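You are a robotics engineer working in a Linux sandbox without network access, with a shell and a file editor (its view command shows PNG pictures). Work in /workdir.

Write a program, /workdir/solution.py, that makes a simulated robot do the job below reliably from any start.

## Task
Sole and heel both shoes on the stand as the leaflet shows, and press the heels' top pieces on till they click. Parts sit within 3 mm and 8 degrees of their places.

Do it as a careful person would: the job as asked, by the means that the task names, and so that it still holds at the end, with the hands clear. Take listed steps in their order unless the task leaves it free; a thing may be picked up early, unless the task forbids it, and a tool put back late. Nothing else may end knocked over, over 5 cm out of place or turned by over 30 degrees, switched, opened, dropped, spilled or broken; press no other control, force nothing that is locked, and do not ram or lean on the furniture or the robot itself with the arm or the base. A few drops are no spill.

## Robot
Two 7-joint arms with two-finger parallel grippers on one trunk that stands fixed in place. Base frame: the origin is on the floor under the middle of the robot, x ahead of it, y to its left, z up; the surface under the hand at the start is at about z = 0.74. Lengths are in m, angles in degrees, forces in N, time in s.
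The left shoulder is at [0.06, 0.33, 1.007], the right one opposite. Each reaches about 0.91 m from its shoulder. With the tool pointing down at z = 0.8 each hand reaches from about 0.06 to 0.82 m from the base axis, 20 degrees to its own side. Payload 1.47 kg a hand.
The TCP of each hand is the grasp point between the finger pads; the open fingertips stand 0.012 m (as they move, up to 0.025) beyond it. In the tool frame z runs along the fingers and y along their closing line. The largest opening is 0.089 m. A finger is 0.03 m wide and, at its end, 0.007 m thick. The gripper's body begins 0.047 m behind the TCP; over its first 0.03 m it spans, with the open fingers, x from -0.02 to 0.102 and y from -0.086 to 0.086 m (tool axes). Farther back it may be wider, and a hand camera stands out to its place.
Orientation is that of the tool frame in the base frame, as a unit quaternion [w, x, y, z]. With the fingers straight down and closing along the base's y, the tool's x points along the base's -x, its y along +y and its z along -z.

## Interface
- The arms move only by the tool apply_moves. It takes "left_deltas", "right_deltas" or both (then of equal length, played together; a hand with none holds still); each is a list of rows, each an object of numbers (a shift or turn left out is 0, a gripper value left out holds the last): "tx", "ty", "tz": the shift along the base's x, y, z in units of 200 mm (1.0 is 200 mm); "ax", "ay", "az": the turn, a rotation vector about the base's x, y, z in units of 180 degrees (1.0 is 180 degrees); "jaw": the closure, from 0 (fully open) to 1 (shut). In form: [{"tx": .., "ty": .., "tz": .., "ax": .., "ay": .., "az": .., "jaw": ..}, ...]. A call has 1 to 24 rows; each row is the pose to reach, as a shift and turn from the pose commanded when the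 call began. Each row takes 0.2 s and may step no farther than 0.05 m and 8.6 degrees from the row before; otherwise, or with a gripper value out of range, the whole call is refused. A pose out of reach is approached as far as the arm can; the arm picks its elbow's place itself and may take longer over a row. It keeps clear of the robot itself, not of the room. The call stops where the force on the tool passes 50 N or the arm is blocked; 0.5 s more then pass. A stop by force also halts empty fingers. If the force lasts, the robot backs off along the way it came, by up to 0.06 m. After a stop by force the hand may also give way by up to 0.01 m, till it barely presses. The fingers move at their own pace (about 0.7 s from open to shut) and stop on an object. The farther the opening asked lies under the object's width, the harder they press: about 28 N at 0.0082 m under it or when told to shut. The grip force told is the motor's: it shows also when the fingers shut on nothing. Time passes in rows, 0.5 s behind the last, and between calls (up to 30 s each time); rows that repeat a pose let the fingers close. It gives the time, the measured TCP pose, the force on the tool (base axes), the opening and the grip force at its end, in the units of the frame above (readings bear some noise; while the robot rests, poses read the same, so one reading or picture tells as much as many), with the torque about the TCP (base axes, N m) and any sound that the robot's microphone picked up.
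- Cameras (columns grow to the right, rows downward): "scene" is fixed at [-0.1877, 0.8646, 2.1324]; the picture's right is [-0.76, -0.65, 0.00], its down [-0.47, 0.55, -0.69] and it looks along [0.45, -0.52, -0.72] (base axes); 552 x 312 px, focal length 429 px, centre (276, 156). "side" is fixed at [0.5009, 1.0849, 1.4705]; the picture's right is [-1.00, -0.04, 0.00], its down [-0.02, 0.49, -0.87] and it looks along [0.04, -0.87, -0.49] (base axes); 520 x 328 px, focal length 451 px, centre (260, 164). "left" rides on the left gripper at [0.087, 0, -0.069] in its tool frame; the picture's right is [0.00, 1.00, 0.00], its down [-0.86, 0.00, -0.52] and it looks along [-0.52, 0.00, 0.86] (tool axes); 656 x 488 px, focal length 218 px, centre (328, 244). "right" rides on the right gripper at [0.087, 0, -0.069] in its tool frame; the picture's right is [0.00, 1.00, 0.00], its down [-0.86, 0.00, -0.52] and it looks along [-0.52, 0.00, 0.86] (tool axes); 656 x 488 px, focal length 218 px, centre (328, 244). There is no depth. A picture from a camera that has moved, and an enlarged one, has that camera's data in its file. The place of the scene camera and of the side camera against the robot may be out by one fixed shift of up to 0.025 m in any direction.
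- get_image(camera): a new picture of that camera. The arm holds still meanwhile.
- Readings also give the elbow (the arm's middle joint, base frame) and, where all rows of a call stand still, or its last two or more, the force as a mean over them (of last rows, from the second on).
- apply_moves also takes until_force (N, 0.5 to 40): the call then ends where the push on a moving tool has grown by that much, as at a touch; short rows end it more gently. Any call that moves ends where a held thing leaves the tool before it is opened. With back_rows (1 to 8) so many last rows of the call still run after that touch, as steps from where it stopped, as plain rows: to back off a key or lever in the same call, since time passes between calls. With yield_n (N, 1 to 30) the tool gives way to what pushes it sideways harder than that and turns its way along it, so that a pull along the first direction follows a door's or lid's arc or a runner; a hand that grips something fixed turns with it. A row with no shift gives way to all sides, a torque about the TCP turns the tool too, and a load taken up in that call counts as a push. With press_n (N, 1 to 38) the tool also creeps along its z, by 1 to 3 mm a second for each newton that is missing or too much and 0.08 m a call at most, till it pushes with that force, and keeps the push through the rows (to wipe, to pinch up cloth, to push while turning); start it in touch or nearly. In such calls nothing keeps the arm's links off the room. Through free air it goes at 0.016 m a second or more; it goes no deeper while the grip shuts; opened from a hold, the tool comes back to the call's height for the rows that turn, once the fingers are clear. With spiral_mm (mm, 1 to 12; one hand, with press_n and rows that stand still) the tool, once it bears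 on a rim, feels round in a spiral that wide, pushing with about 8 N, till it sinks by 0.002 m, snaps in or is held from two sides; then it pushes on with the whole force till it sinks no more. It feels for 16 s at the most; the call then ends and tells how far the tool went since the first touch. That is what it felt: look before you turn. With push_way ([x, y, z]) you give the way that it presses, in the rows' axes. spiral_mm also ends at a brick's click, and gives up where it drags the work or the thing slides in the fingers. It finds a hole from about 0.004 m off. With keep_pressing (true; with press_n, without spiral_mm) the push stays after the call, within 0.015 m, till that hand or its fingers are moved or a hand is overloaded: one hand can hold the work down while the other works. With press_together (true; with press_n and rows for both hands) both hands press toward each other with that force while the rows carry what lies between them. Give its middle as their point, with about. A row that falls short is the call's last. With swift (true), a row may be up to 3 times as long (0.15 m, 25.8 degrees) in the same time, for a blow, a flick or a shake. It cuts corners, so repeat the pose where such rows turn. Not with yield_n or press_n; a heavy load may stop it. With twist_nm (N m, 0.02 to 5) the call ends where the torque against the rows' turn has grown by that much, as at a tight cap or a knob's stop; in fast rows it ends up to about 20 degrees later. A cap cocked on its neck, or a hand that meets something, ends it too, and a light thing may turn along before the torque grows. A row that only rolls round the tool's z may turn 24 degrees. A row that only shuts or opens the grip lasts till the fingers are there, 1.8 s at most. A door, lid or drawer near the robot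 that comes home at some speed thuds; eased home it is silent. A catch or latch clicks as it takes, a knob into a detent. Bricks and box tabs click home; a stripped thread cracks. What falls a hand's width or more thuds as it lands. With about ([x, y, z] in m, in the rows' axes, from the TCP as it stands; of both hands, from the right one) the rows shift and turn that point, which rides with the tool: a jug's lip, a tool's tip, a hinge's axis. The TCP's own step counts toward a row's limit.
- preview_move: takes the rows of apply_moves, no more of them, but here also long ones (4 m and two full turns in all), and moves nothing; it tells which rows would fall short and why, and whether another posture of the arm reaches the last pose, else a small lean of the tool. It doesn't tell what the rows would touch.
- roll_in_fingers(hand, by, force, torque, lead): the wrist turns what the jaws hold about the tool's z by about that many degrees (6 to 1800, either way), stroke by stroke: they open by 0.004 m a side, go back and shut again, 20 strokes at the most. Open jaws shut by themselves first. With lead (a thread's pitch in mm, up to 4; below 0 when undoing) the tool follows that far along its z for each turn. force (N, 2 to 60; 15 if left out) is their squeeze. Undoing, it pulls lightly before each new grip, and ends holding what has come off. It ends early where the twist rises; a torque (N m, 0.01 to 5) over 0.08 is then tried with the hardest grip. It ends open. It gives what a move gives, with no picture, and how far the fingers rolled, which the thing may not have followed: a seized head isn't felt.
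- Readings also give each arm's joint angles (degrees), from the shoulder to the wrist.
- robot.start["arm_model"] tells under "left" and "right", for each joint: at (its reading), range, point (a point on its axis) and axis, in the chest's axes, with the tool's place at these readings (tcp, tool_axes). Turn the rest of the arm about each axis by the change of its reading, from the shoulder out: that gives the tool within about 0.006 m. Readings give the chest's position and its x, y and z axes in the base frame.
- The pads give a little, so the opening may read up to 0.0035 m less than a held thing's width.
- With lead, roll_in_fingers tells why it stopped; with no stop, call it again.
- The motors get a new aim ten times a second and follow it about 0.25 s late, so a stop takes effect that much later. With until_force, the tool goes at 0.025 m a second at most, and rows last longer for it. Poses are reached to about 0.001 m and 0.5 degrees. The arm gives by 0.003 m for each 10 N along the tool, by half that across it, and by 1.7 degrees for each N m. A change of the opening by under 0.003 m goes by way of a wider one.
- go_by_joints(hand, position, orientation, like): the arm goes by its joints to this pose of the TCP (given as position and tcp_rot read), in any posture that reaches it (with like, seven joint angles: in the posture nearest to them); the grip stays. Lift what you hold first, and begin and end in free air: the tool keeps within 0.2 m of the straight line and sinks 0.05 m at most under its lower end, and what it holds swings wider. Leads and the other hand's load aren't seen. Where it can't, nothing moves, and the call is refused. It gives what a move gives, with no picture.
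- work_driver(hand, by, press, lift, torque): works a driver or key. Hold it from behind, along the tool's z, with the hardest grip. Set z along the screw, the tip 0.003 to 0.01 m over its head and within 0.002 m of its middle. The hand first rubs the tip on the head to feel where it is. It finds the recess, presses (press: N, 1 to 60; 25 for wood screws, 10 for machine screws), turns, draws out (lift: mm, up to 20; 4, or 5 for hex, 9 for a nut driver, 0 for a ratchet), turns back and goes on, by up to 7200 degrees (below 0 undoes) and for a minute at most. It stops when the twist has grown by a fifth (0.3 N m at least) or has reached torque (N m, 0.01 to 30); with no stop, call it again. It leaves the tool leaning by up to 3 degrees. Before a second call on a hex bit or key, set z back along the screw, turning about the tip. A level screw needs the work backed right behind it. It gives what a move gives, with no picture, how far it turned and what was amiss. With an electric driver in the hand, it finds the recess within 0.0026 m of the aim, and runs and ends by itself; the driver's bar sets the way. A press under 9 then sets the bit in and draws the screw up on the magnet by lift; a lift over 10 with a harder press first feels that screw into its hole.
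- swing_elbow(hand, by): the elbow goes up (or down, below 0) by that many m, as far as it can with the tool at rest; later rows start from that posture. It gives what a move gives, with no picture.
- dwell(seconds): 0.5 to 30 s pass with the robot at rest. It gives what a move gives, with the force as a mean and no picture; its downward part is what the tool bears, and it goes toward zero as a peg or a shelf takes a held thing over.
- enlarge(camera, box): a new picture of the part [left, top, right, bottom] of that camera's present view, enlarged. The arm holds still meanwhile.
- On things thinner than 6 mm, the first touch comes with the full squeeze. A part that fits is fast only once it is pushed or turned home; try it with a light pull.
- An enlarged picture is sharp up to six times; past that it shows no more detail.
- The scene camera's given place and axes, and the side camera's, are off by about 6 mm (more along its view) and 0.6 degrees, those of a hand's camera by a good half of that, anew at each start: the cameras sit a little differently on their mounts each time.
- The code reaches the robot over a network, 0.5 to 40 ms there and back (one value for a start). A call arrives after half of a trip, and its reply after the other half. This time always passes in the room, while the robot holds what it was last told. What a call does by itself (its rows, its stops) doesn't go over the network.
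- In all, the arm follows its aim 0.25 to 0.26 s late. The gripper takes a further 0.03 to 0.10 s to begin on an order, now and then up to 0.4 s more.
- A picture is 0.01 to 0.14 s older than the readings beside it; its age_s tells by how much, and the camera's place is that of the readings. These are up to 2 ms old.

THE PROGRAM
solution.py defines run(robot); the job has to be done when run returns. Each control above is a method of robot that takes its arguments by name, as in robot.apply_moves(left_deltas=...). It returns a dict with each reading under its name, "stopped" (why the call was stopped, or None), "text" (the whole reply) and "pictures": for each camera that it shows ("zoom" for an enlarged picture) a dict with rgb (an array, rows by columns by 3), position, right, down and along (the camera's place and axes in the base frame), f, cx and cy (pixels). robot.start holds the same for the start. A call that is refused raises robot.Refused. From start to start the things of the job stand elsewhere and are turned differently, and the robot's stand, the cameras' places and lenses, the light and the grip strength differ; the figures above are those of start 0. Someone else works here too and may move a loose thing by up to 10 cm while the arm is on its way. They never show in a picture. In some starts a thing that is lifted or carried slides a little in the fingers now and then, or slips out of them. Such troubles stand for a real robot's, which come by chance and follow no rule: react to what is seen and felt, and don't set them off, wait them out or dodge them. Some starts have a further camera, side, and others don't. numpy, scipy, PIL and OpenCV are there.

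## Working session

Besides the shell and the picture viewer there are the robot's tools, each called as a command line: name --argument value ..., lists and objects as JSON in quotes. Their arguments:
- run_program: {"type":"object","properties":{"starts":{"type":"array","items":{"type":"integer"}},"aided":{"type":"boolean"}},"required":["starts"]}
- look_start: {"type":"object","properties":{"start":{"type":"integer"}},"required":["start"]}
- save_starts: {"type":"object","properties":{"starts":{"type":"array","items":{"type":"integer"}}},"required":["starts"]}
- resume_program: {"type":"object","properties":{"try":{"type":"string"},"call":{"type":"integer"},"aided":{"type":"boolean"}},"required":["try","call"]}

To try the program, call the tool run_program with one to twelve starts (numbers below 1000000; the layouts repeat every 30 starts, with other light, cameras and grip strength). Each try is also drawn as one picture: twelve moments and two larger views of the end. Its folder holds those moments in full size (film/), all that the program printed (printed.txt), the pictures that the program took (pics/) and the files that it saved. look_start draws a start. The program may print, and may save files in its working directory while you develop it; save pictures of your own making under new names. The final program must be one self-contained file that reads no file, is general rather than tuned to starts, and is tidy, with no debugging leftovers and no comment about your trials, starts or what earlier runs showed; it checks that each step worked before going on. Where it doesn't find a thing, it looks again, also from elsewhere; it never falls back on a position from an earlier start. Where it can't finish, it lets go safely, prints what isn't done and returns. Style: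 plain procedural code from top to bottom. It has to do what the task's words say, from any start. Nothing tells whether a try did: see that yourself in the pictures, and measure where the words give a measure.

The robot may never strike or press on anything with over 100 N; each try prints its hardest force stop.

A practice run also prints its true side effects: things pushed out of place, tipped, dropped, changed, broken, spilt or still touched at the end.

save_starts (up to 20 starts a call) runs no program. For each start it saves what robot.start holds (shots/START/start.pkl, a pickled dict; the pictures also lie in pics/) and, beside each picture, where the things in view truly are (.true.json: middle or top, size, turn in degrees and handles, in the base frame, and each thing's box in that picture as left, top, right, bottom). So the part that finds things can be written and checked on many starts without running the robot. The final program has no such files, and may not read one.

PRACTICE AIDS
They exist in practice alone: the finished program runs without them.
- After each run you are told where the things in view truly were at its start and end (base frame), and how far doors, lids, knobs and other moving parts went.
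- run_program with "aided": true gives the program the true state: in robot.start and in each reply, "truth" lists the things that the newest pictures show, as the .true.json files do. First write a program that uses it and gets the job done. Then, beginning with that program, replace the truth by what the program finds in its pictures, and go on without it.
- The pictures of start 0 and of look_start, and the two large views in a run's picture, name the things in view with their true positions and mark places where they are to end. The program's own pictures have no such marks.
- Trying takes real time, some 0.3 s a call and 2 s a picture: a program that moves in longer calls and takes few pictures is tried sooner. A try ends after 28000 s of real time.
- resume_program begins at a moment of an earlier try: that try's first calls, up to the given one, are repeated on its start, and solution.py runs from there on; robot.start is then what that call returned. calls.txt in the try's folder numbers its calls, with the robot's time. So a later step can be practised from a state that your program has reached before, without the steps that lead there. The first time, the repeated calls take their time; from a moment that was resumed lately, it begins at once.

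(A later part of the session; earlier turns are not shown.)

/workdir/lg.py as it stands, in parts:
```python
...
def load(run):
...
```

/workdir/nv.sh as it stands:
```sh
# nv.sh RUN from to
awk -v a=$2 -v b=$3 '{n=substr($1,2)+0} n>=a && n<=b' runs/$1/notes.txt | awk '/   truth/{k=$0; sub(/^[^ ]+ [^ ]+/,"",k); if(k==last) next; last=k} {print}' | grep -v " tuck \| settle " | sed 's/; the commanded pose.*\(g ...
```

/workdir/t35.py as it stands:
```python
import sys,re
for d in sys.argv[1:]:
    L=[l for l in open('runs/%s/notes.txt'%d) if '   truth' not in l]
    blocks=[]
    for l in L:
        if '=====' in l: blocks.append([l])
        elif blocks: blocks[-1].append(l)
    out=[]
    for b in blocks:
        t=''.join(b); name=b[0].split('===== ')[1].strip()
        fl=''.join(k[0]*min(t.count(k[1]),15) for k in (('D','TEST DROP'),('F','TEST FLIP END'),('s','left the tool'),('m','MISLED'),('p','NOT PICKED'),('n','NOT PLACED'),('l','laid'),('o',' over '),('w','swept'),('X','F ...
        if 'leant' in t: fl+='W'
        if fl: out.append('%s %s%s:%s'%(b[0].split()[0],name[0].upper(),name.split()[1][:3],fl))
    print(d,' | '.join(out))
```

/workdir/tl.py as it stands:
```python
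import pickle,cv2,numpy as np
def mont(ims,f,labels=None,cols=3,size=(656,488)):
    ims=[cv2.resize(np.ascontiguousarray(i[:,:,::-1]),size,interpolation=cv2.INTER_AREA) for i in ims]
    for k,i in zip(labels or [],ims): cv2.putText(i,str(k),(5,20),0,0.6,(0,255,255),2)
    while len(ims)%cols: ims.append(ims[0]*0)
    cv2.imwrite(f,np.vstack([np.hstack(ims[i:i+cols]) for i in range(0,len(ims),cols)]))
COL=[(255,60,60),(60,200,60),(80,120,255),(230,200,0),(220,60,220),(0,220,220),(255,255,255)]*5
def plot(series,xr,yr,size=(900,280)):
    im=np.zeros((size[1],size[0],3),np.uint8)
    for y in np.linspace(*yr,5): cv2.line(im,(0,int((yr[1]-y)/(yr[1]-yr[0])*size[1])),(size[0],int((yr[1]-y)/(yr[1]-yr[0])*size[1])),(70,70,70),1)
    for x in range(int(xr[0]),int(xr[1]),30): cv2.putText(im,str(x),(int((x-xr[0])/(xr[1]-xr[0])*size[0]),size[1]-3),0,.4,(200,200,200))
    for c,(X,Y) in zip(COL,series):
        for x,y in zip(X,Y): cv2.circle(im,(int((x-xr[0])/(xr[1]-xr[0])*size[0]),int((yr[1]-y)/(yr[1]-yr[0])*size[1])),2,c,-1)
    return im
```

run_program --starts '[17,18,19,20,21,22,23,24,25,26,27,28]' --aided true

```text
start 17: the program ran to its end; ended at 813 s after 524 calls; force stops 0; side effects: none; picture: runs/024_start17/film.png
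truly, at the start (base frame, m): blue shank middle [0.74, -0.408, 0.757], turned 1.0 degrees; right-foot cork filler middle [0.629, -0.411, 0.757], turned 1.0 degrees; right-foot treaded outsole middle [0.631, -0.228, 0.758], turned 1.0 degrees; cream heel lift middle [0.678, -0.328, 0.758], turned 1.0 degrees; brown heel lift middle [0.515, -0.332, 0.758], turned 1.0 degrees; orange heel lift middle [0.762, -0.327, 0.758], turned 1.0 degrees; red heel lift middle [0.599, -0.33, 0.758], turned 1.0 degrees; blue shank middle [0.817, 0.38, 0.757], turned 5.0 degrees; left-foot cork filler middle [0.706, 0.371, 0.757], turned 5.0 degrees; left-foot treaded outsole middle [0.728, 0.189, 0.758], turned 5.0 degrees; cream heel lift middle [0.682, 0.287, 0.758], turned 5.0 degrees; brown heel lift middle [0.846, 0.301, 0.758], turned 5.0 degrees; orange heel lift middle [0.602, 0.28, 0.758], turned 5.0 degrees; red heel lift middle [0.767, 0.294, 0.758], turned 5.0 degrees; black heel top piece middle [0.522, -0.413, 0.759], turned 1.0 degrees; black heel top piece middle [0.6, 0.361, 0.759], turned 5.0 degrees
truly, at the end (base frame, m): blue shank middle [0.662, -0.091, 0.868], turned 0.0 degrees; right-foot cork filler middle [0.742, -0.095, 0.868], turned 0.0 degrees; right-foot treaded outsole middle [0.675, -0.095, 0.875], turned 0.0 degrees; cream heel lift middle [0.586, -0.095, 0.884], turned 0.0 degrees; brown heel lift middle [0.587, -0.095, 0.893], turned 0.0 degrees; orange heel lift middle [0.588, -0.095, 0.902], turned 0.0 degrees; red heel lift middle [0.589, -0.095, 0.911], turned 0.0 degrees; blue shank middle [0.662, 0.021, 0.868], turned -1.0 degrees; left-foot cork filler middle [0.743, 0.026, 0.868], turned 0.0 degrees; left-foot treaded outsole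 middle [0.675, 0.025, 0.875], turned 0.0 degrees; cream heel lift middle [0.586, 0.025, 0.884], turned 0.0 degrees; brown heel lift middle [0.587, 0.026, 0.893], turned 0.0 degrees; orange heel lift middle [0.588, 0.026, 0.902], turned 0.0 degrees; red heel lift middle [0.589, 0.025, 0.911], turned 0.0 degrees; black heel top piece middle [0.589, -0.095, 0.921], turned 0.0 degrees; black heel top piece middle [0.589, 0.025, 0.921], turned 0.0 degrees
Both shoes are soled and heeled.
cpu 87 elbow -0.3436

start 18: the program ran to its end; ended at 797 s after 522 calls; force stops 0; side effects: none; picture: runs/024_start18/film.png
truly, at the start (base frame, m): blue shank middle [0.745, -0.459, 0.757], turned -7.0 degrees; right-foot cork filler middle [0.635, -0.446, 0.757], turned -7.0 degrees; right-foot treaded outsole middle [0.662, -0.265, 0.758], turned -7.0 degrees; cream heel lift middle [0.695, -0.371, 0.758], turned -7.0 degrees; brown heel lift middle [0.533, -0.353, 0.758], turned -7.0 degrees; orange heel lift middle [0.778, -0.381, 0.758], turned -7.0 degrees; red heel lift middle [0.616, -0.362, 0.758], turned -7.0 degrees; blue shank middle [0.707, 0.397, 0.757], turned 6.0 degrees; left-foot cork filler middle [0.596, 0.385, 0.757], turned 6.0 degrees; left-foot treaded outsole middle [0.623, 0.204, 0.758], turned 6.0 degrees; cream heel lift middle [0.575, 0.301, 0.758], turned 6.0 degrees; brown heel lift middle [0.739, 0.319, 0.758], turned 6.0 degrees; orange heel lift middle [0.495, 0.292, 0.758], turned 6.0 degrees; red heel lift middle [0.659, 0.31, 0.758], turned 6.0 degrees; black heel top piece middle [0.529, -0.434, 0.759], turned -7.0 degrees; black heel top piece middle [0.491, 0.373, 0.759], turned 6.0 degrees
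truly, at the end (base frame, m): right-foot cork filler middle [0.741, -0.095, 0.868], turned -1.0 degrees; right-foot treaded outsole middle [0.675, -0.095, 0.875], turned 0.0 degrees; cream heel lift middle [0.586, -0.095, 0.884], turned 0.0 degrees; brown heel lift middle [0.587, -0.095, 0.893], turned 0.0 degrees; orange heel lift middle [0.588, -0.094, 0.902], turned 0.0 degrees; red heel lift middle [0.589, -0.095, 0.911], turned 0.0 degrees; blue shank middle [0.662, 0.021, 0.868], turned -1.0 degrees; left-foot cork filler middle [0.742, 0.025, 0.868], turned 0.0 degrees; left-foot treaded outsole middle [0.675, 0.026, 0.875], turned 0.0 degrees; cream heel lift middle [0.586, 0.025, 0.884], turned 0.0 degrees; brown heel lift middle [0.587, 0.025, 0.893], turned 0.0 degrees; orange heel lift middle [0.588, 0.025, 0.902], turned 0.0 degrees; red heel lift middle [0.589, 0.026, 0.911], turned 0.0 degrees; black heel top piece middle [0.589, -0.095, 0.921], turned 0.0 degrees; black heel top piece middle [0.589, 0.025, 0.921], turned 0.0 degrees; left-foot parts board middle [0.619, 0.287, 0.747], turned -84.0 degrees
Both shoes are soled and heeled.
cpu 71 elbow -0.3608

start 19: the program ran to its end; ended at 803 s after 522 calls; force stops 0; side effects: none; picture: runs/024_start19/film.png
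truly, at the start (base frame, m): blue shank middle [0.707, -0.464, 0.757], turned -4.0 degrees; right-foot cork filler middle [0.596, -0.457, 0.757], turned -4.0 degrees; right-foot treaded outsole middle [0.614, -0.275, 0.758], turned -4.0 degrees; cream heel lift middle [0.653, -0.379, 0.758], turned -4.0 degrees; brown heel lift middle [0.49, -0.369, 0.758], turned -4.0 degrees; orange heel lift middle [0.736, -0.385, 0.758], turned -4.0 degrees; red heel lift middle [0.573, -0.374, 0.758], turned -4.0 degrees; blue shank middle [0.793, 0.382, 0.757], turned -1.0 degrees; left-foot cork filler middle [0.682, 0.383, 0.757], turned -1.0 degrees; left-foot treaded outsole middle [0.686, 0.2, 0.758], turned -1.0 degrees; cream heel lift middle [0.65, 0.302, 0.758], turned -1.0 degrees; brown heel lift middle [0.815, 0.3, 0.758], turned -1.0 degrees; orange heel lift middle [0.57, 0.303, 0.758], turned -1.0 degrees; red heel lift middle [0.735, 0.301, 0.758], turned -1.0 degrees; black heel top piece middle [0.49, -0.45, 0.759], turned -4.0 degrees; black heel top piece middle [0.576, 0.384, 0.759], turned -1.0 degrees
truly, at the end (base frame, m): blue shank middle [0.662, -0.091, 0.868], turned 0.0 degrees; right-foot cork filler middle [0.742, -0.095, 0.868], turned 0.0 degrees; right-foot treaded outsole middle [0.675, -0.095, 0.875], turned 0.0 degrees; cream heel lift middle [0.586, -0.095, 0.884], turned 0.0 degrees; brown heel lift middle [0.587, -0.095, 0.893], turned 0.0 degrees; orange heel lift middle [0.588, -0.095, 0.902], turned 0.0 degrees; red heel lift middle [0.589, -0.095, 0.911], turned 0.0 degrees; blue shank middle [0.662, 0.021, 0.868], turned -1.0 degrees; left-foot cork filler middle [0.742, 0.026, 0.868], turned 1.0 degrees; left-foot treaded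 outsole middle [0.675, 0.026, 0.875], turned 0.0 degrees; cream heel lift middle [0.586, 0.025, 0.884], turned 0.0 degrees; brown heel lift middle [0.587, 0.025, 0.893], turned 0.0 degrees; orange heel lift middle [0.588, 0.025, 0.902], turned 0.0 degrees; red heel lift middle [0.588, 0.025, 0.911], turned 0.0 degrees; black heel top piece middle [0.589, -0.095, 0.921], turned 0.0 degrees; black heel top piece middle [0.589, 0.025, 0.921], turned 0.0 degrees
Both shoes are soled and heeled.
cpu 71 elbow -0.3653

start 20: the program ran to its end; ended at 822 s after 556 calls; force stops 0; side effects: none; picture: runs/024_start20/film.png
truly, at the start (base frame, m): blue shank middle [0.678, -0.372, 0.757], turned 1.0 degrees; right-foot cork filler middle [0.567, -0.374, 0.757], turned 1.0 degrees; right-foot treaded outsole middle [0.569, -0.191, 0.758], turned 1.0 degrees; cream heel lift middle [0.616, -0.292, 0.758], turned 1.0 degrees; brown heel lift middle [0.453, -0.296, 0.758], turned 1.0 degrees; orange heel lift middle [0.7, -0.29, 0.758], turned 1.0 degrees; red heel lift middle [0.537, -0.294, 0.758], turned 1.0 degrees; blue shank middle [0.716, 0.443, 0.757], turned 10.0 degrees; left-foot cork filler middle [0.606, 0.424, 0.757], turned 10.0 degrees; left-foot treaded outsole middle [0.644, 0.245, 0.758], turned 10.0 degrees; cream heel lift middle [0.59, 0.338, 0.758], turned 10.0 degrees; brown heel lift middle [0.752, 0.367, 0.758], turned 10.0 degrees; orange heel lift middle [0.511, 0.325, 0.758], turned 10.0 degrees; red heel lift middle [0.674, 0.353, 0.758], turned 10.0 degrees; black heel top piece middle [0.461, -0.376, 0.759], turned 1.0 degrees; black heel top piece middle [0.502, 0.405, 0.759], turned 10.0 degrees
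truly, at the end (base frame, m): blue shank middle [0.662, -0.041, 0.868], turned 0.0 degrees; right-foot cork filler middle [0.743, -0.045, 0.868], turned 0.0 degrees; right-foot treaded outsole middle [0.675, -0.045, 0.875], turned 0.0 degrees; cream heel lift middle [0.586, -0.045, 0.884], turned 0.0 degrees; brown heel lift middle [0.586, -0.045, 0.893], turned 0.0 degrees; orange heel lift middle [0.588, -0.045, 0.902], turned 0.0 degrees; red heel lift middle [0.589, -0.044, 0.911], turned 0.0 degrees; blue shank middle [0.662, 0.071, 0.868], turned 0.0 degrees; left-foot cork filler middle [0.742, 0.075, 0.868], turned 0.0 degrees; left-foot treaded outsole middle [0.675, 0.076, 0.875], turned 0.0 degrees; cream heel lift middle [0.586, 0.076, 0.884], turned 0.0 degrees; brown heel lift middle [0.586, 0.075, 0.893], turned 0.0 degrees; orange heel lift middle [0.588, 0.076, 0.902], turned 0.0 degrees; red heel lift middle [0.589, 0.075, 0.911], turned 0.0 degrees; black heel top piece middle [0.589, -0.045, 0.921], turned 0.0 degrees; black heel top piece middle [0.589, 0.075, 0.921], turned 0.0 degrees
Both shoes are soled and heeled.
cpu 81 elbow -0.3446

start 21: the program ran to its end; ended at 813 s after 539 calls; force stops 0; side effects: none; picture: runs/024_start21/film.png
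truly, at the start (base frame, m): blue shank middle [0.687, -0.373, 0.757], turned -3.0 degrees; right-foot cork filler middle [0.576, -0.368, 0.757], turned -3.0 degrees; right-foot treaded outsole middle [0.591, -0.185, 0.758], turned -3.0 degrees; cream heel lift middle [0.631, -0.289, 0.758], turned -3.0 degrees; brown heel lift middle [0.468, -0.281, 0.758], turned -3.0 degrees; orange heel lift middle [0.715, -0.293, 0.758], turned -3.0 degrees; red heel lift middle [0.552, -0.285, 0.758], turned -3.0 degrees; blue shank middle [0.766, 0.45, 0.757], turned 13.0 degrees; left-foot cork filler middle [0.657, 0.425, 0.757], turned 13.0 degrees; left-foot treaded outsole middle [0.705, 0.248, 0.758], turned 13.0 degrees; cream heel lift middle [0.646, 0.338, 0.758], turned 13.0 degrees; brown heel lift middle [0.806, 0.376, 0.758], turned 13.0 degrees; orange heel lift middle [0.568, 0.32, 0.758], turned 13.0 degrees; red heel lift middle [0.728, 0.358, 0.758], turned 13.0 degrees; black heel top piece middle [0.47, -0.362, 0.759], turned -3.0 degrees; black heel top piece middle [0.554, 0.4, 0.759], turned 13.0 degrees
truly, at the end (base frame, m): blue shank middle [0.662, -0.041, 0.868], turned 0.0 degrees; right-foot cork filler middle [0.742, -0.045, 0.868], turned -1.0 degrees; right-foot treaded outsole middle [0.675, -0.045, 0.875], turned 0.0 degrees; cream heel lift middle [0.586, -0.045, 0.884], turned 0.0 degrees; brown heel lift middle [0.587, -0.045, 0.893], turned 0.0 degrees; orange heel lift middle [0.588, -0.044, 0.902], turned 0.0 degrees; red heel lift middle [0.589, -0.045, 0.911], turned 0.0 degrees; blue shank middle [0.662, 0.071, 0.868], turned 0.0 degrees; left-foot cork filler middle [0.742, 0.076, 0.868], turned 0.0 degrees; left-foot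 treaded outsole middle [0.675, 0.075, 0.875], turned 0.0 degrees; cream heel lift middle [0.586, 0.075, 0.884], turned 0.0 degrees; brown heel lift middle [0.587, 0.075, 0.893], turned 0.0 degrees; orange heel lift middle [0.588, 0.075, 0.902], turned 0.0 degrees; red heel lift middle [0.589, 0.075, 0.911], turned 0.0 degrees; black heel top piece middle [0.589, -0.045, 0.921], turned 0.0 degrees; black heel top piece middle [0.589, 0.075, 0.921], turned 0.0 degrees
Both shoes are soled and heeled.
cpu 71 elbow -0.3449

start 22: the program ran to its end; ended at 407 s after 286 calls; force stops 0; side effects: none; picture: runs/024_start22/film.png
truly, at the start (base frame, m): blue shank middle [0.689, -0.412, 0.757], turned -16.0 degrees; right-foot cork filler middle [0.581, -0.382, 0.757], turned -16.0 degrees; right-foot treaded outsole middle [0.638, -0.208, 0.758], turned -16.0 degrees; cream heel lift middle [0.653, -0.318, 0.758], turned -16.0 degrees; brown heel lift middle [0.496, -0.273, 0.758], turned -16.0 degrees; orange heel lift middle [0.734, -0.341, 0.758], turned -16.0 degrees; red heel lift middle [0.577, -0.296, 0.758], turned -16.0 degrees; blue shank middle [0.82, 0.388, 0.757], turned -11.0 degrees; left-foot cork filler middle [0.711, 0.41, 0.757], turned -11.0 degrees; left-foot treaded outsole middle [0.682, 0.229, 0.758], turned -11.0 degrees; cream heel lift middle [0.665, 0.336, 0.758], turned -11.0 degrees; brown heel lift middle [0.827, 0.304, 0.758], turned -11.0 degrees; orange heel lift middle [0.587, 0.351, 0.758], turned -11.0 degrees; red heel lift middle [0.748, 0.32, 0.758], turned -11.0 degrees; black heel top piece middle [0.479, -0.353, 0.759], turned -16.0 degrees; black heel top piece middle [0.607, 0.43, 0.759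], turned -11.0 degrees
truly, at the end (base frame, m): blue shank middle [0.683, -0.392, 0.749], turned -15.0 degrees; right-foot cork filler middle [0.581, -0.382, 0.757], turned -16.0 degrees; right-foot treaded outsole middle [0.638, -0.208, 0.758], turned -16.0 degrees; cream heel lift middle [0.653, -0.318, 0.758], turned -16.0 degrees; brown heel lift middle [0.496, -0.273, 0.758], turned -16.0 degrees; orange heel lift middle [0.734, -0.341, 0.758], turned -16.0 degrees; red heel lift middle [0.577, -0.296, 0.758], turned -16.0 degrees; blue shank middle [0.662, 0.071, 0.868], turned 0.0 degrees; left-foot cork filler middle [0.711, 0.41, 0.757], turned -11.0 degrees; left-foot treaded outsole middle [0.682, 0.229, 0.758], turned -11.0 degrees; cream heel lift middle [0.665, 0.336, 0.758], turned -11.0 degrees; brown heel lift middle [0.827, 0.304, 0.758], turned -11.0 degrees; orange heel lift middle [0.587, 0.351, 0.758], turned -11.0 degrees; red heel lift middle [0.748, 0.32, 0.758], turned -11.0 degrees; black heel top piece middle [0.479, -0.353, 0.759], turned -16.0 degrees; black heel top piece middle [0.607, 0.43, 0.759], turned -11.0 degrees
#286 407s FAILED right shank
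Not done: right shank, left cork filler, right cork filler, left outsole, right outsole, left cream lift, right cream lift, left brown lift, right brown lift, left orange lift, right orange lift, left red lift, right red lift, left top piece, right top piece
cpu 41 elbow -0.3355

start 23: the program ran to its end; ended at 785 s after 528 calls; force stops 0; side effects: none; picture: runs/024_start23/film.png
truly, at the start (base frame, m): blue shank middle [0.653, -0.405, 0.757], turned 2.0 degrees; right-foot cork filler middle [0.541, -0.41, 0.757], turned 2.0 degrees; right-foot treaded outsole middle [0.541, -0.227, 0.758], turned 2.0 degrees; cream heel lift middle [0.59, -0.326, 0.758], turned 2.0 degrees; brown heel lift middle [0.426, -0.333, 0.758], turned 2.0 degrees; orange heel lift middle [0.673, -0.323, 0.758], turned 2.0 degrees; red heel lift middle [0.51, -0.329, 0.758], turned 2.0 degrees; blue shank middle [0.774, 0.342, 0.757], turned 2.0 degrees; left-foot cork filler middle [0.663, 0.337, 0.757], turned 2.0 degrees; left-foot treaded outsole middle [0.677, 0.155, 0.758], turned 2.0 degrees; cream heel lift middle [0.636, 0.255, 0.758], turned 2.0 degrees; brown heel lift middle [0.8, 0.262, 0.758], turned 2.0 degrees; orange heel lift middle [0.555, 0.251, 0.758], turned 2.0 degrees; red heel lift middle [0.72, 0.258, 0.758], turned 2.0 degrees; black heel top piece middle [0.435, -0.413, 0.759], turned 2.0 degrees; black heel top piece middle [0.557, 0.333, 0.759], turned 2.0 degrees
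truly, at the end (base frame, m): blue shank middle [0.612, -0.091, 0.868], turned 0.0 degrees; right-foot cork filler middle [0.692, -0.096, 0.868], turned 0.0 degrees; right-foot treaded outsole middle [0.625, -0.096, 0.875], turned 0.0 degrees; cream heel lift middle [0.536, -0.095, 0.884], turned 0.0 degrees; brown heel lift middle [0.537, -0.095, 0.893], turned 0.0 degrees; orange heel lift middle [0.538, -0.095, 0.902], turned 0.0 degrees; red heel lift middle [0.539, -0.095, 0.911], turned 0.0 degrees; blue shank middle [0.612, 0.021, 0.868], turned 0.0 degrees; left-foot cork filler middle [0.692, 0.025, 0.868], turned -1.0 degrees; left-foot treaded outsole middle [0.625, 0.026, 0.875], turned 0.0 degrees; cream heel lift middle [0.536, 0.025, 0.884], turned 0.0 degrees; brown heel lift middle [0.537, 0.025, 0.893], turned 0.0 degrees; orange heel lift middle [0.538, 0.025, 0.902], turned 0.0 degrees; red heel lift middle [0.539, 0.025, 0.911], turned 0.0 degrees; black heel top piece middle [0.539, -0.095, 0.921], turned 0.0 degrees; black heel top piece middle [0.539, 0.025, 0.921], turned 0.0 degrees
Both shoes are soled and heeled.
cpu 69 elbow -0.3503

start 24: the program ran to its end; ended at 803 s after 533 calls; force stops 0; side effects: none; picture: runs/024_start24/film.png
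truly, at the start (base frame, m): blue shank middle [0.716, -0.41, 0.757], turned 8.0 degrees; right-foot cork filler middle [0.605, -0.425, 0.757], turned 8.0 degrees; right-foot treaded outsole middle [0.587, -0.243, 0.758], turned 8.0 degrees; cream heel lift middle [0.645, -0.338, 0.758], turned 8.0 degrees; brown heel lift middle [0.484, -0.36, 0.758], turned 8.0 degrees; orange heel lift middle [0.728, -0.327, 0.758], turned 8.0 degrees; red heel lift middle [0.567, -0.349, 0.758], turned 8.0 degrees; blue shank middle [0.776, 0.396, 0.757], turned 11.0 degrees; left-foot cork filler middle [0.666, 0.376, 0.757], turned 11.0 degrees; left-foot treaded outsole middle [0.706, 0.198, 0.758], turned 11.0 degrees; cream heel lift middle [0.651, 0.291, 0.758], turned 11.0 degrees; brown heel lift middle [0.813, 0.321, 0.758], turned 11.0 degrees; orange heel lift middle [0.572, 0.276, 0.758], turned 11.0 degrees; red heel lift middle [0.734, 0.306, 0.758], turned 11.0 degrees; black heel top piece middle [0.5, -0.439, 0.759], turned 8.0 degrees; black heel top piece middle [0.562, 0.356, 0.759], turned 11.0 degrees
truly, at the end (base frame, m): blue shank middle [0.612, -0.091, 0.868], turned 0.0 degrees; right-foot cork filler middle [0.692, -0.096, 0.868], turned 0.0 degrees; right-foot treaded outsole middle [0.625, -0.095, 0.875], turned 0.0 degrees; cream heel lift middle [0.536, -0.095, 0.884], turned 0.0 degrees; brown heel lift middle [0.537, -0.095, 0.893], turned 0.0 degrees; orange heel lift middle [0.538, -0.095, 0.902], turned 0.0 degrees; red heel lift middle [0.539, -0.095, 0.911], turned 0.0 degrees; blue shank middle [0.612, 0.021, 0.868], turned 0.0 degrees; left-foot cork filler middle [0.692, 0.025, 0.868], turned 0.0 degrees; left-foot treaded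 outsole middle [0.625, 0.025, 0.875], turned 0.0 degrees; cream heel lift middle [0.536, 0.025, 0.884], turned 0.0 degrees; brown heel lift middle [0.537, 0.025, 0.893], turned 0.0 degrees; orange heel lift middle [0.538, 0.025, 0.902], turned 0.0 degrees; red heel lift middle [0.539, 0.026, 0.911], turned 0.0 degrees; black heel top piece middle [0.539, -0.095, 0.921], turned 0.0 degrees; black heel top piece middle [0.539, 0.025, 0.921], turned 0.0 degrees
Both shoes are soled and heeled.
cpu 86 elbow -0.3472

start 25: the program ran to its end; ended at 799 s after 533 calls; force stops 0; side effects: none; picture: runs/024_start25/film.png
truly, at the start (base frame, m): blue shank middle [0.657, -0.41, 0.757], turned -11.0 degrees; right-foot cork filler middle [0.547, -0.389, 0.757], turned -11.0 degrees; right-foot treaded outsole middle [0.587, -0.211, 0.758], turned -11.0 degrees; cream heel lift middle [0.613, -0.319, 0.758], turned -11.0 degrees; brown heel lift middle [0.452, -0.289, 0.758], turned -11.0 degrees; orange heel lift middle [0.695, -0.334, 0.758], turned -11.0 degrees; red heel lift middle [0.535, -0.304, 0.758], turned -11.0 degrees; blue shank middle [0.819, 0.423, 0.757], turned 1.0 degrees; left-foot cork filler middle [0.707, 0.421, 0.757], turned 1.0 degrees; left-foot treaded outsole middle [0.717, 0.238, 0.758], turned 1.0 degrees; cream heel lift middle [0.678, 0.339, 0.758], turned 1.0 degrees; brown heel lift middle [0.843, 0.342, 0.758], turned 1.0 degrees; orange heel lift middle [0.598, 0.338, 0.758], turned 1.0 degrees; red heel lift middle [0.763, 0.341, 0.758], turned 1.0 degrees; black heel top piece middle [0.443, -0.369, 0.759], turned -11.0 degrees; black heel top piece middle [0.601, 0.419, 0.759], turned 1.0 degrees
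truly, at the end (base frame, m): right-foot cork filler middle [0.741, -0.045, 0.868], turned 0.0 degrees; right-foot treaded outsole middle [0.675, -0.045, 0.875], turned 0.0 degrees; cream heel lift middle [0.586, -0.044, 0.884], turned 0.0 degrees; brown heel lift middle [0.587, -0.045, 0.893], turned 0.0 degrees; orange heel lift middle [0.588, -0.044, 0.902], turned 0.0 degrees; red heel lift middle [0.589, -0.044, 0.911], turned 0.0 degrees; blue shank middle [0.662, 0.071, 0.868], turned 0.0 degrees; left-foot cork filler middle [0.741, 0.075, 0.868], turned 0.0 degrees; left-foot treaded outsole middle [0.675, 0.075, 0.875], turned 0.0 degrees; cream heel lift middle [0.585, 0.075, 0.884], turned 0.0 degrees; brown heel lift middle [0.587, 0.076, 0.893], turned 0.0 degrees; orange heel lift middle [0.588, 0.076, 0.902], turned 0.0 degrees; red heel lift middle [0.589, 0.075, 0.911], turned 0.0 degrees; black heel top piece middle [0.589, -0.045, 0.921], turned 0.0 degrees; black heel top piece middle [0.589, 0.075, 0.921], turned 0.0 degrees; right-foot parts board middle [0.577, -0.293, 0.747], turned -101.0 degrees
Both shoes are soled and heeled.
cpu 74 elbow -0.353

start 26: the program ran to its end; ended at 841 s after 568 calls; force stops 0; side effects: none; picture: runs/024_start26/film.png
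truly, at the start (base frame, m): blue shank middle [0.699, -0.45, 0.757], turned -7.0 degrees; right-foot cork filler middle [0.588, -0.437, 0.757], turned -7.0 degrees; right-foot treaded outsole middle [0.616, -0.256, 0.758], turned -7.0 degrees; cream heel lift middle [0.649, -0.362, 0.758], turned -7.0 degrees; brown heel lift middle [0.487, -0.343, 0.758], turned -7.0 degrees; orange heel lift middle [0.732, -0.372, 0.758], turned -7.0 degrees; red heel lift middle [0.57, -0.353, 0.758], turned -7.0 degrees; blue shank middle [0.766, 0.35, 0.757], turned -7.0 degrees; left-foot cork filler middle [0.656, 0.364, 0.757], turned -7.0 degrees; left-foot treaded outsole middle [0.639, 0.182, 0.758], turned -7.0 degrees; cream heel lift middle [0.615, 0.287, 0.758], turned -7.0 degrees; brown heel lift middle [0.779, 0.267, 0.758], turned -7.0 degrees; orange heel lift middle [0.536, 0.297, 0.758], turned -7.0 degrees; red heel lift middle [0.699, 0.277, 0.758], turned -7.0 degrees; black heel top piece middle [0.483, -0.424, 0.759], turned -7.0 degrees; black heel top piece middle [0.55, 0.377, 0.759], turned -7.0 degrees
truly, at the end (base frame, m): blue shank middle [0.662, -0.091, 0.868], turned 0.0 degrees; right-foot cork filler middle [0.742, -0.096, 0.868], turned -1.0 degrees; right-foot treaded outsole middle [0.675, -0.095, 0.875], turned 0.0 degrees; cream heel lift middle [0.586, -0.095, 0.884], turned 0.0 degrees; brown heel lift middle [0.587, -0.095, 0.893], turned 0.0 degrees; orange heel lift middle [0.588, -0.095, 0.902], turned 0.0 degrees; red heel lift middle [0.589, -0.095, 0.911], turned 0.0 degrees; blue shank middle [0.662, 0.021, 0.868], turned -1.0 degrees; left-foot cork filler middle [0.741, 0.025, 0.868], turned 1.0 degrees; left-foot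 treaded outsole middle [0.675, 0.025, 0.875], turned 0.0 degrees; cream heel lift middle [0.586, 0.025, 0.884], turned 0.0 degrees; brown heel lift middle [0.587, 0.025, 0.893], turned 0.0 degrees; orange heel lift middle [0.588, 0.025, 0.902], turned 0.0 degrees; red heel lift middle [0.589, 0.025, 0.911], turned 0.0 degrees; black heel top piece middle [0.589, -0.095, 0.921], turned 0.0 degrees; black heel top piece middle [0.589, 0.025, 0.921], turned 0.0 degrees
Both shoes are soled and heeled.
cpu 79 elbow -0.3618

start 27: the program ran to its end; ended at 788 s after 529 calls; force stops 0; side effects: none; picture: runs/024_start27/film.png
truly, at the start (base frame, m): blue shank middle [0.669, -0.41, 0.757], turned -8.0 degrees; right-foot cork filler middle [0.559, -0.395, 0.757], turned -8.0 degrees; right-foot treaded outsole middle [0.59, -0.215, 0.758], turned -8.0 degrees; cream heel lift middle [0.621, -0.322, 0.758], turned -8.0 degrees; brown heel lift middle [0.459, -0.299, 0.758], turned -8.0 degrees; orange heel lift middle [0.704, -0.333, 0.758], turned -8.0 degrees; red heel lift middle [0.542, -0.311, 0.758], turned -8.0 degrees; blue shank middle [0.707, 0.4, 0.757], turned -5.0 degrees; left-foot cork filler middle [0.596, 0.411, 0.757], turned -5.0 degrees; left-foot treaded outsole middle [0.585, 0.228, 0.758], turned -5.0 degrees; cream heel lift middle [0.558, 0.333, 0.758], turned -5.0 degrees; brown heel lift middle [0.722, 0.318, 0.758], turned -5.0 degrees; orange heel lift middle [0.478, 0.34, 0.758], turned -5.0 degrees; red heel lift middle [0.642, 0.325, 0.758], turned -5.0 degrees; black heel top piece middle [0.454, -0.38, 0.759], turned -8.0 degrees; black heel top piece middle [0.49, 0.421, 0.759], turned -5.0 degrees
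truly, at the end (base frame, m): blue shank middle [0.612, -0.041, 0.868], turned 0.0 degrees; right-foot cork filler middle [0.691, -0.045, 0.868], turned 0.0 degrees; right-foot treaded outsole middle [0.625, -0.045, 0.875], turned 0.0 degrees; cream heel lift middle [0.536, -0.045, 0.884], turned 0.0 degrees; brown heel lift middle [0.537, -0.044, 0.893], turned 0.0 degrees; orange heel lift middle [0.538, -0.045, 0.902], turned 0.0 degrees; red heel lift middle [0.539, -0.044, 0.911], turned 0.0 degrees; blue shank middle [0.612, 0.071, 0.868], turned -1.0 degrees; left-foot cork filler middle [0.692, 0.076, 0.868], turned 0.0 degrees; left-foot treaded outsole middle [0.624, 0.075, 0.875], turned 0.0 degrees; cream heel lift middle [0.536, 0.075, 0.884], turned 0.0 degrees; brown heel lift middle [0.537, 0.075, 0.893], turned 0.0 degrees; orange heel lift middle [0.538, 0.076, 0.902], turned 1.0 degrees; red heel lift middle [0.539, 0.075, 0.911], turned 0.0 degrees; black heel top piece middle [0.539, -0.045, 0.921], turned 0.0 degrees; black heel top piece middle [0.539, 0.075, 0.921], turned 0.0 degrees
Both shoes are soled and heeled.
cpu 76 elbow -0.3503

start 28: the program ran to its end; ended at 800 s after 531 calls; force stops 0; side effects: none; picture: runs/024_start28/film.png
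truly, at the start (base frame, m): blue shank middle [0.717, -0.409, 0.757], turned 6.0 degrees; right-foot cork filler middle [0.606, -0.421, 0.757], turned 6.0 degrees; right-foot treaded outsole middle [0.592, -0.239, 0.758], turned 6.0 degrees; cream heel lift middle [0.648, -0.335, 0.758], turned 6.0 degrees; brown heel lift middle [0.486, -0.353, 0.758], turned 6.0 degrees; orange heel lift middle [0.731, -0.325, 0.758], turned 6.0 degrees; red heel lift middle [0.569, -0.344, 0.758], turned 6.0 degrees; blue shank middle [0.768, 0.33, 0.757], turned 0.0 degrees; left-foot cork filler middle [0.657, 0.331, 0.757], turned 0.0 degrees; left-foot treaded outsole middle [0.662, 0.148, 0.758], turned 0.0 degrees; cream heel lift middle [0.626, 0.25, 0.758], turned 0.0 degrees; brown heel lift middle [0.79, 0.249, 0.758], turned 0.0 degrees; orange heel lift middle [0.545, 0.251, 0.758], turned 0.0 degrees; red heel lift middle [0.71, 0.249, 0.758], turned 0.0 degrees; black heel top piece middle [0.5, -0.433, 0.759], turned 6.0 degrees; black heel top piece middle [0.551, 0.332, 0.759], turned 0.0 degrees
truly, at the end (base frame, m): right-foot cork filler middle [0.692, -0.096, 0.868], turned 1.0 degrees; right-foot treaded outsole middle [0.625, -0.095, 0.875], turned 0.0 degrees; cream heel lift middle [0.536, -0.095, 0.884], turned 0.0 degrees; brown heel lift middle [0.537, -0.095, 0.893], turned 0.0 degrees; orange heel lift middle [0.538, -0.095, 0.902], turned 0.0 degrees; red heel lift middle [0.539, -0.095, 0.911], turned 0.0 degrees; blue shank middle [0.612, 0.021, 0.868], turned -1.0 degrees; left-foot cork filler middle [0.691, 0.025, 0.868], turned 0.0 degrees; left-foot treaded outsole middle [0.625, 0.026, 0.875], turned 0.0 degrees; cream heel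 lift middle [0.536, 0.025, 0.884], turned 0.0 degrees; brown heel lift middle [0.537, 0.025, 0.893], turned 0.0 degrees; orange heel lift middle [0.538, 0.025, 0.902], turned 0.0 degrees; red heel lift middle [0.538, 0.025, 0.911], turned 0.0 degrees; black heel top piece middle [0.539, -0.095, 0.921], turned 0.0 degrees; black heel top piece middle [0.539, 0.025, 0.921], turned 0.0 degrees; right-foot parts board middle [0.606, -0.321, 0.747], turned -84.0 degrees
Both shoes are soled and heeled.
cpu 71 elbow -0.3606
```

```bash
cd /workdir; python3 t35.py $(cd runs; ls -d 024_*); sh nv.sh 024_start22 55 290 | cut -c1-170 | head -70
```

```text
024_start17 
024_start18 
024_start19 
024_start20 
024_start21 #312 Rbro:s
024_start22 #80 Rsha:sspppppppppppppnX
024_start23 
024_start24 
024_start25 
024_start26 #450 Ltop:ssnl
024_start27 
024_start28 
#55 95s    truth blue shank [0.82, 0.388, 0.757] -11 0 [0.754, 0.76]
#55 95s identify [820.8 388 759.3 | 168.8 0 0] 1 
#55 95s plan (0, 0, 16) [0.925, 0.056, 0.619] 62
#58 100s measure [820.2 387.9 760.2 | -11.2 0 0] 1 
#60 102s measure [820.2 387.9 760.3 | -11.2 0 0] 1 
#63 108s grip 0.015 0.015 20.5 [1.4, 0.1, 0.8] [-0.34, 0.3, 0.33] [-2.8, 63.1, -4.9, 55, 11.8, 47.1, -22.7]
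#69 118s travel None [32.3, 28.1, -8.9, 91.5, -3.6, 46.3, 26.9]
#70 118s    truth blue shank [0.662, 0.072, 0.896] 0 0 [0.893, 0.899]
#70 118s in hand [0, 0.28, 0.42] [-0.33, 0.04, -0.16] 0.8875 0.015 [662.4 71.7 899.9 | -0.3 0.1 -0.3]
#72 122s   enter False [0.59, 0.05, 5.85] [-0.1, -0.9, -0.9] [0, 0.01, 0]
#77 128s    truth blue shank [0.662, 0.071, 0.868] 0 0 [0.865, 0.871]
#77 128s measure [662.6 71 871.5 | -0.1 0 0] 0.9429 
#77 128s check [0.68, -0.25, 0.23] [-0.01, 0, 0]
#80 134s ===== right shank
#81 134s    truth blue shank [0.689, -0.412, 0.757] -16 0 [0.754, 0.76]
#82 134s identify [689.3 -411.6 760.5 | -15.8 0 0] 1 
#82 134s plan (0, 0, 2) [0.276, 0.015, 0.608] 90
#85 139s measure [688.7 -411.4 760.3 | -15.9 0 0] 1 
#87 140s measure [688.8 -411.5 760.2 | -15.9 0 0] 1 
#90 146s grip 0.015 0.0146 20.1 [-0.3, 0.1, 0.6] [-0.16, -0.1, 0.36] [1.7, 43.4, -11.5, 87.4, 10.4, 48.1, 2.4]
#94 152s TEXT ['heard: thud', 'stopped in row 7 (right hand): the held thing left the tool']
#94 152s travel stopped in row 7 (right hand): the held thing left the tool [12.5, 28.1, -8.8, 78.3, 4, 72, 13.4]
#99 158s    truth blue shank [0.683, -0.392, 0.749] -15 0 [0.746, 0.752]
#99 158s measure [662.2 -39.9 871.2 | 0 0 0] 0 
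#102 162s measure [662.2 -39.9 871.2 | 0 0 0] 0 
#102 162s NOT PLACED False
#106 168s identify [683.4 -391.3 752.4 | -15.1 0 0] 1 
#106 168s plan (0, 0, 0) [0.168, 0.033, 0.616] 106
#109 173s measure [682.7 -390.8 752.3 | -15.2 0 0] 1 
#111 175s measure [682.7 -391.1 752.3 | -15.1 0 0] 1 
#113 179s grip 0.015 0.0265 0.5 [1.1, 0.2, 0.2] [-0.12, 0.2, 7.12] [5.2, 43.6, -13.9, 87.3, 12.1, 50.5, 2.5]
#116 182s NOT PICKED
#120 186s identify [683 -391.4 752.6 | 164.9 0 0] 1 
#120 186s plan (1, 0, 0) [11.168, 0.027, 0.573] 106
#123 192s measure [682.5 -391 752.2 | -15.2 0 0] 1 
#125 194s measure [682.7 -391.1 752.2 | -15.2 0 0] 1 
#127 197s grip 0.015 0.0271 0.1 [-0.5, -0.7, 0.7] [-0.01, -0.37, 7.1] [4.3, 48.2, -14.2, 79.1, 12.6, 54.4, 2.4]
#130 201s NOT PICKED
#134 205s identify [683.3 -391.3 752.4 | 164.9 0 0] 1 
#134 205s plan (0, 0, 0) [12.168, 0.033, 0.616] 106
#137 210s measure [682.7 -390.9 752.6 | -15.2 0 0] 1 
#139 212s measure [682.9 -391.1 752.4 | -15.2 0 0] 1 
#141 216s grip 0.015 0.0268 0.1 [-0.3, 0.2, 0.9] [0.35, -0.33, 7.23] [5.6, 43.9, -14.5, 86.7, 12.9, 51, 2.2]
#144 219s NOT PICKED
#148 223s identify [683.1 -391.1 752.4 | 164.9 0 0] 1 
#148 223s plan (2, 0, 0) [12.168, 0.039, 0.53] 106
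#151 228s measure [682.9 -391.1 752.4 | -15.2 0 0] 1 
#153 230s measure [682.7 -391 752.5 | -15.2 0 0] 1 
#155 234s grip 0.015 0.0274 0 [-0.5, 0.3, 0.3] [0.4, -0.23, 7.15] [7.2, 39.9, -15.1, 93.8, 13.2, 47.9, 1.6]
#158 237s NOT PICKED
#162 241s identify [683 -391.3 752.4 | 164.9 0 0] 1 
#162 241s plan (1, 0, 0) [23.168, 0.027, 0.573] 106
#165 247s measure [682.8 -391.1 752.4 | -15.2 0 0] 1 
#167 248s measure [683 -391 752.2 | -15.2 0 0] 1 
#169 252s grip 0.015 0.0269 0.1 [0, 0.1, -0.1] [-0.72, -0.33, 7.52] [5.3, 48.2, -15.7, 79.4, 14.5, 54.3, 1.4]
#172 256s NOT PICKED
#176 260s identify [683.2 -391.4 752.3 | -15.1 0 0] 1 
#176 260s plan (0, 0, 0) [24.168, 0.033, 0.616] 106
#179 265s measure [682.9 -391 752.3 | -15.2 0 0] 1 
#181 267s measure [682.7 -391.1 752.4 | -15.2 0 0] 1 
#183 271s grip 0.015 0.0271 0 [-0.2, -0.3, 0.9] [0.41, -0.62, 7.28] [7, 44.2, -16.4, 86.8, 14.7, 51.2, 1]
#186 274s NOT PICKED
#190 278s identify [683.2 -391.3 752.3 | 164.9 0 0] 1 
#190 278s plan (2, 0, 0) [24.168, 0.039, 0.53] 106
#193 284s measure [682.9 -391 752.4 | -15.1 0 0] 1 
#195 285s measure [682.9 -391.1 752.5 | -15.1 0 0] 1 
#197 289s grip 0.015 0.0272 0.1 [0.6, 0.4, 0.2] [1.07, 0.04, 7.01] [8.4, 40.3, -16.6, 93.5, 14.4, 48.2, 1]
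#200 292s NOT PICKED
#204 296s identify [683.3 -391.2 752.6 | -15.1 0 0] 1 
#204 296s plan (1, 0, 0) [35.168, 0.027, 0.573] 106
```

```bash
cd /workdir && python3 - <<'EOF'
from lg import *
views,notes,calls=load('024_start22')
ks=[k for k in views if 80<=k<=111]
print(ks)
ims=[np.clip(views[k]['rgb']*1.3,0,255).astype(np.uint8) for k in (81,85,105,106,109,111) if k in views]
mont(ims,'v/a.png',[k for k in (81,85,105,106,109,111) if k in views],3)
EOF
```

```text
[81, 82, 85, 87, 99, 102, 105, 106, 109, 111]
```

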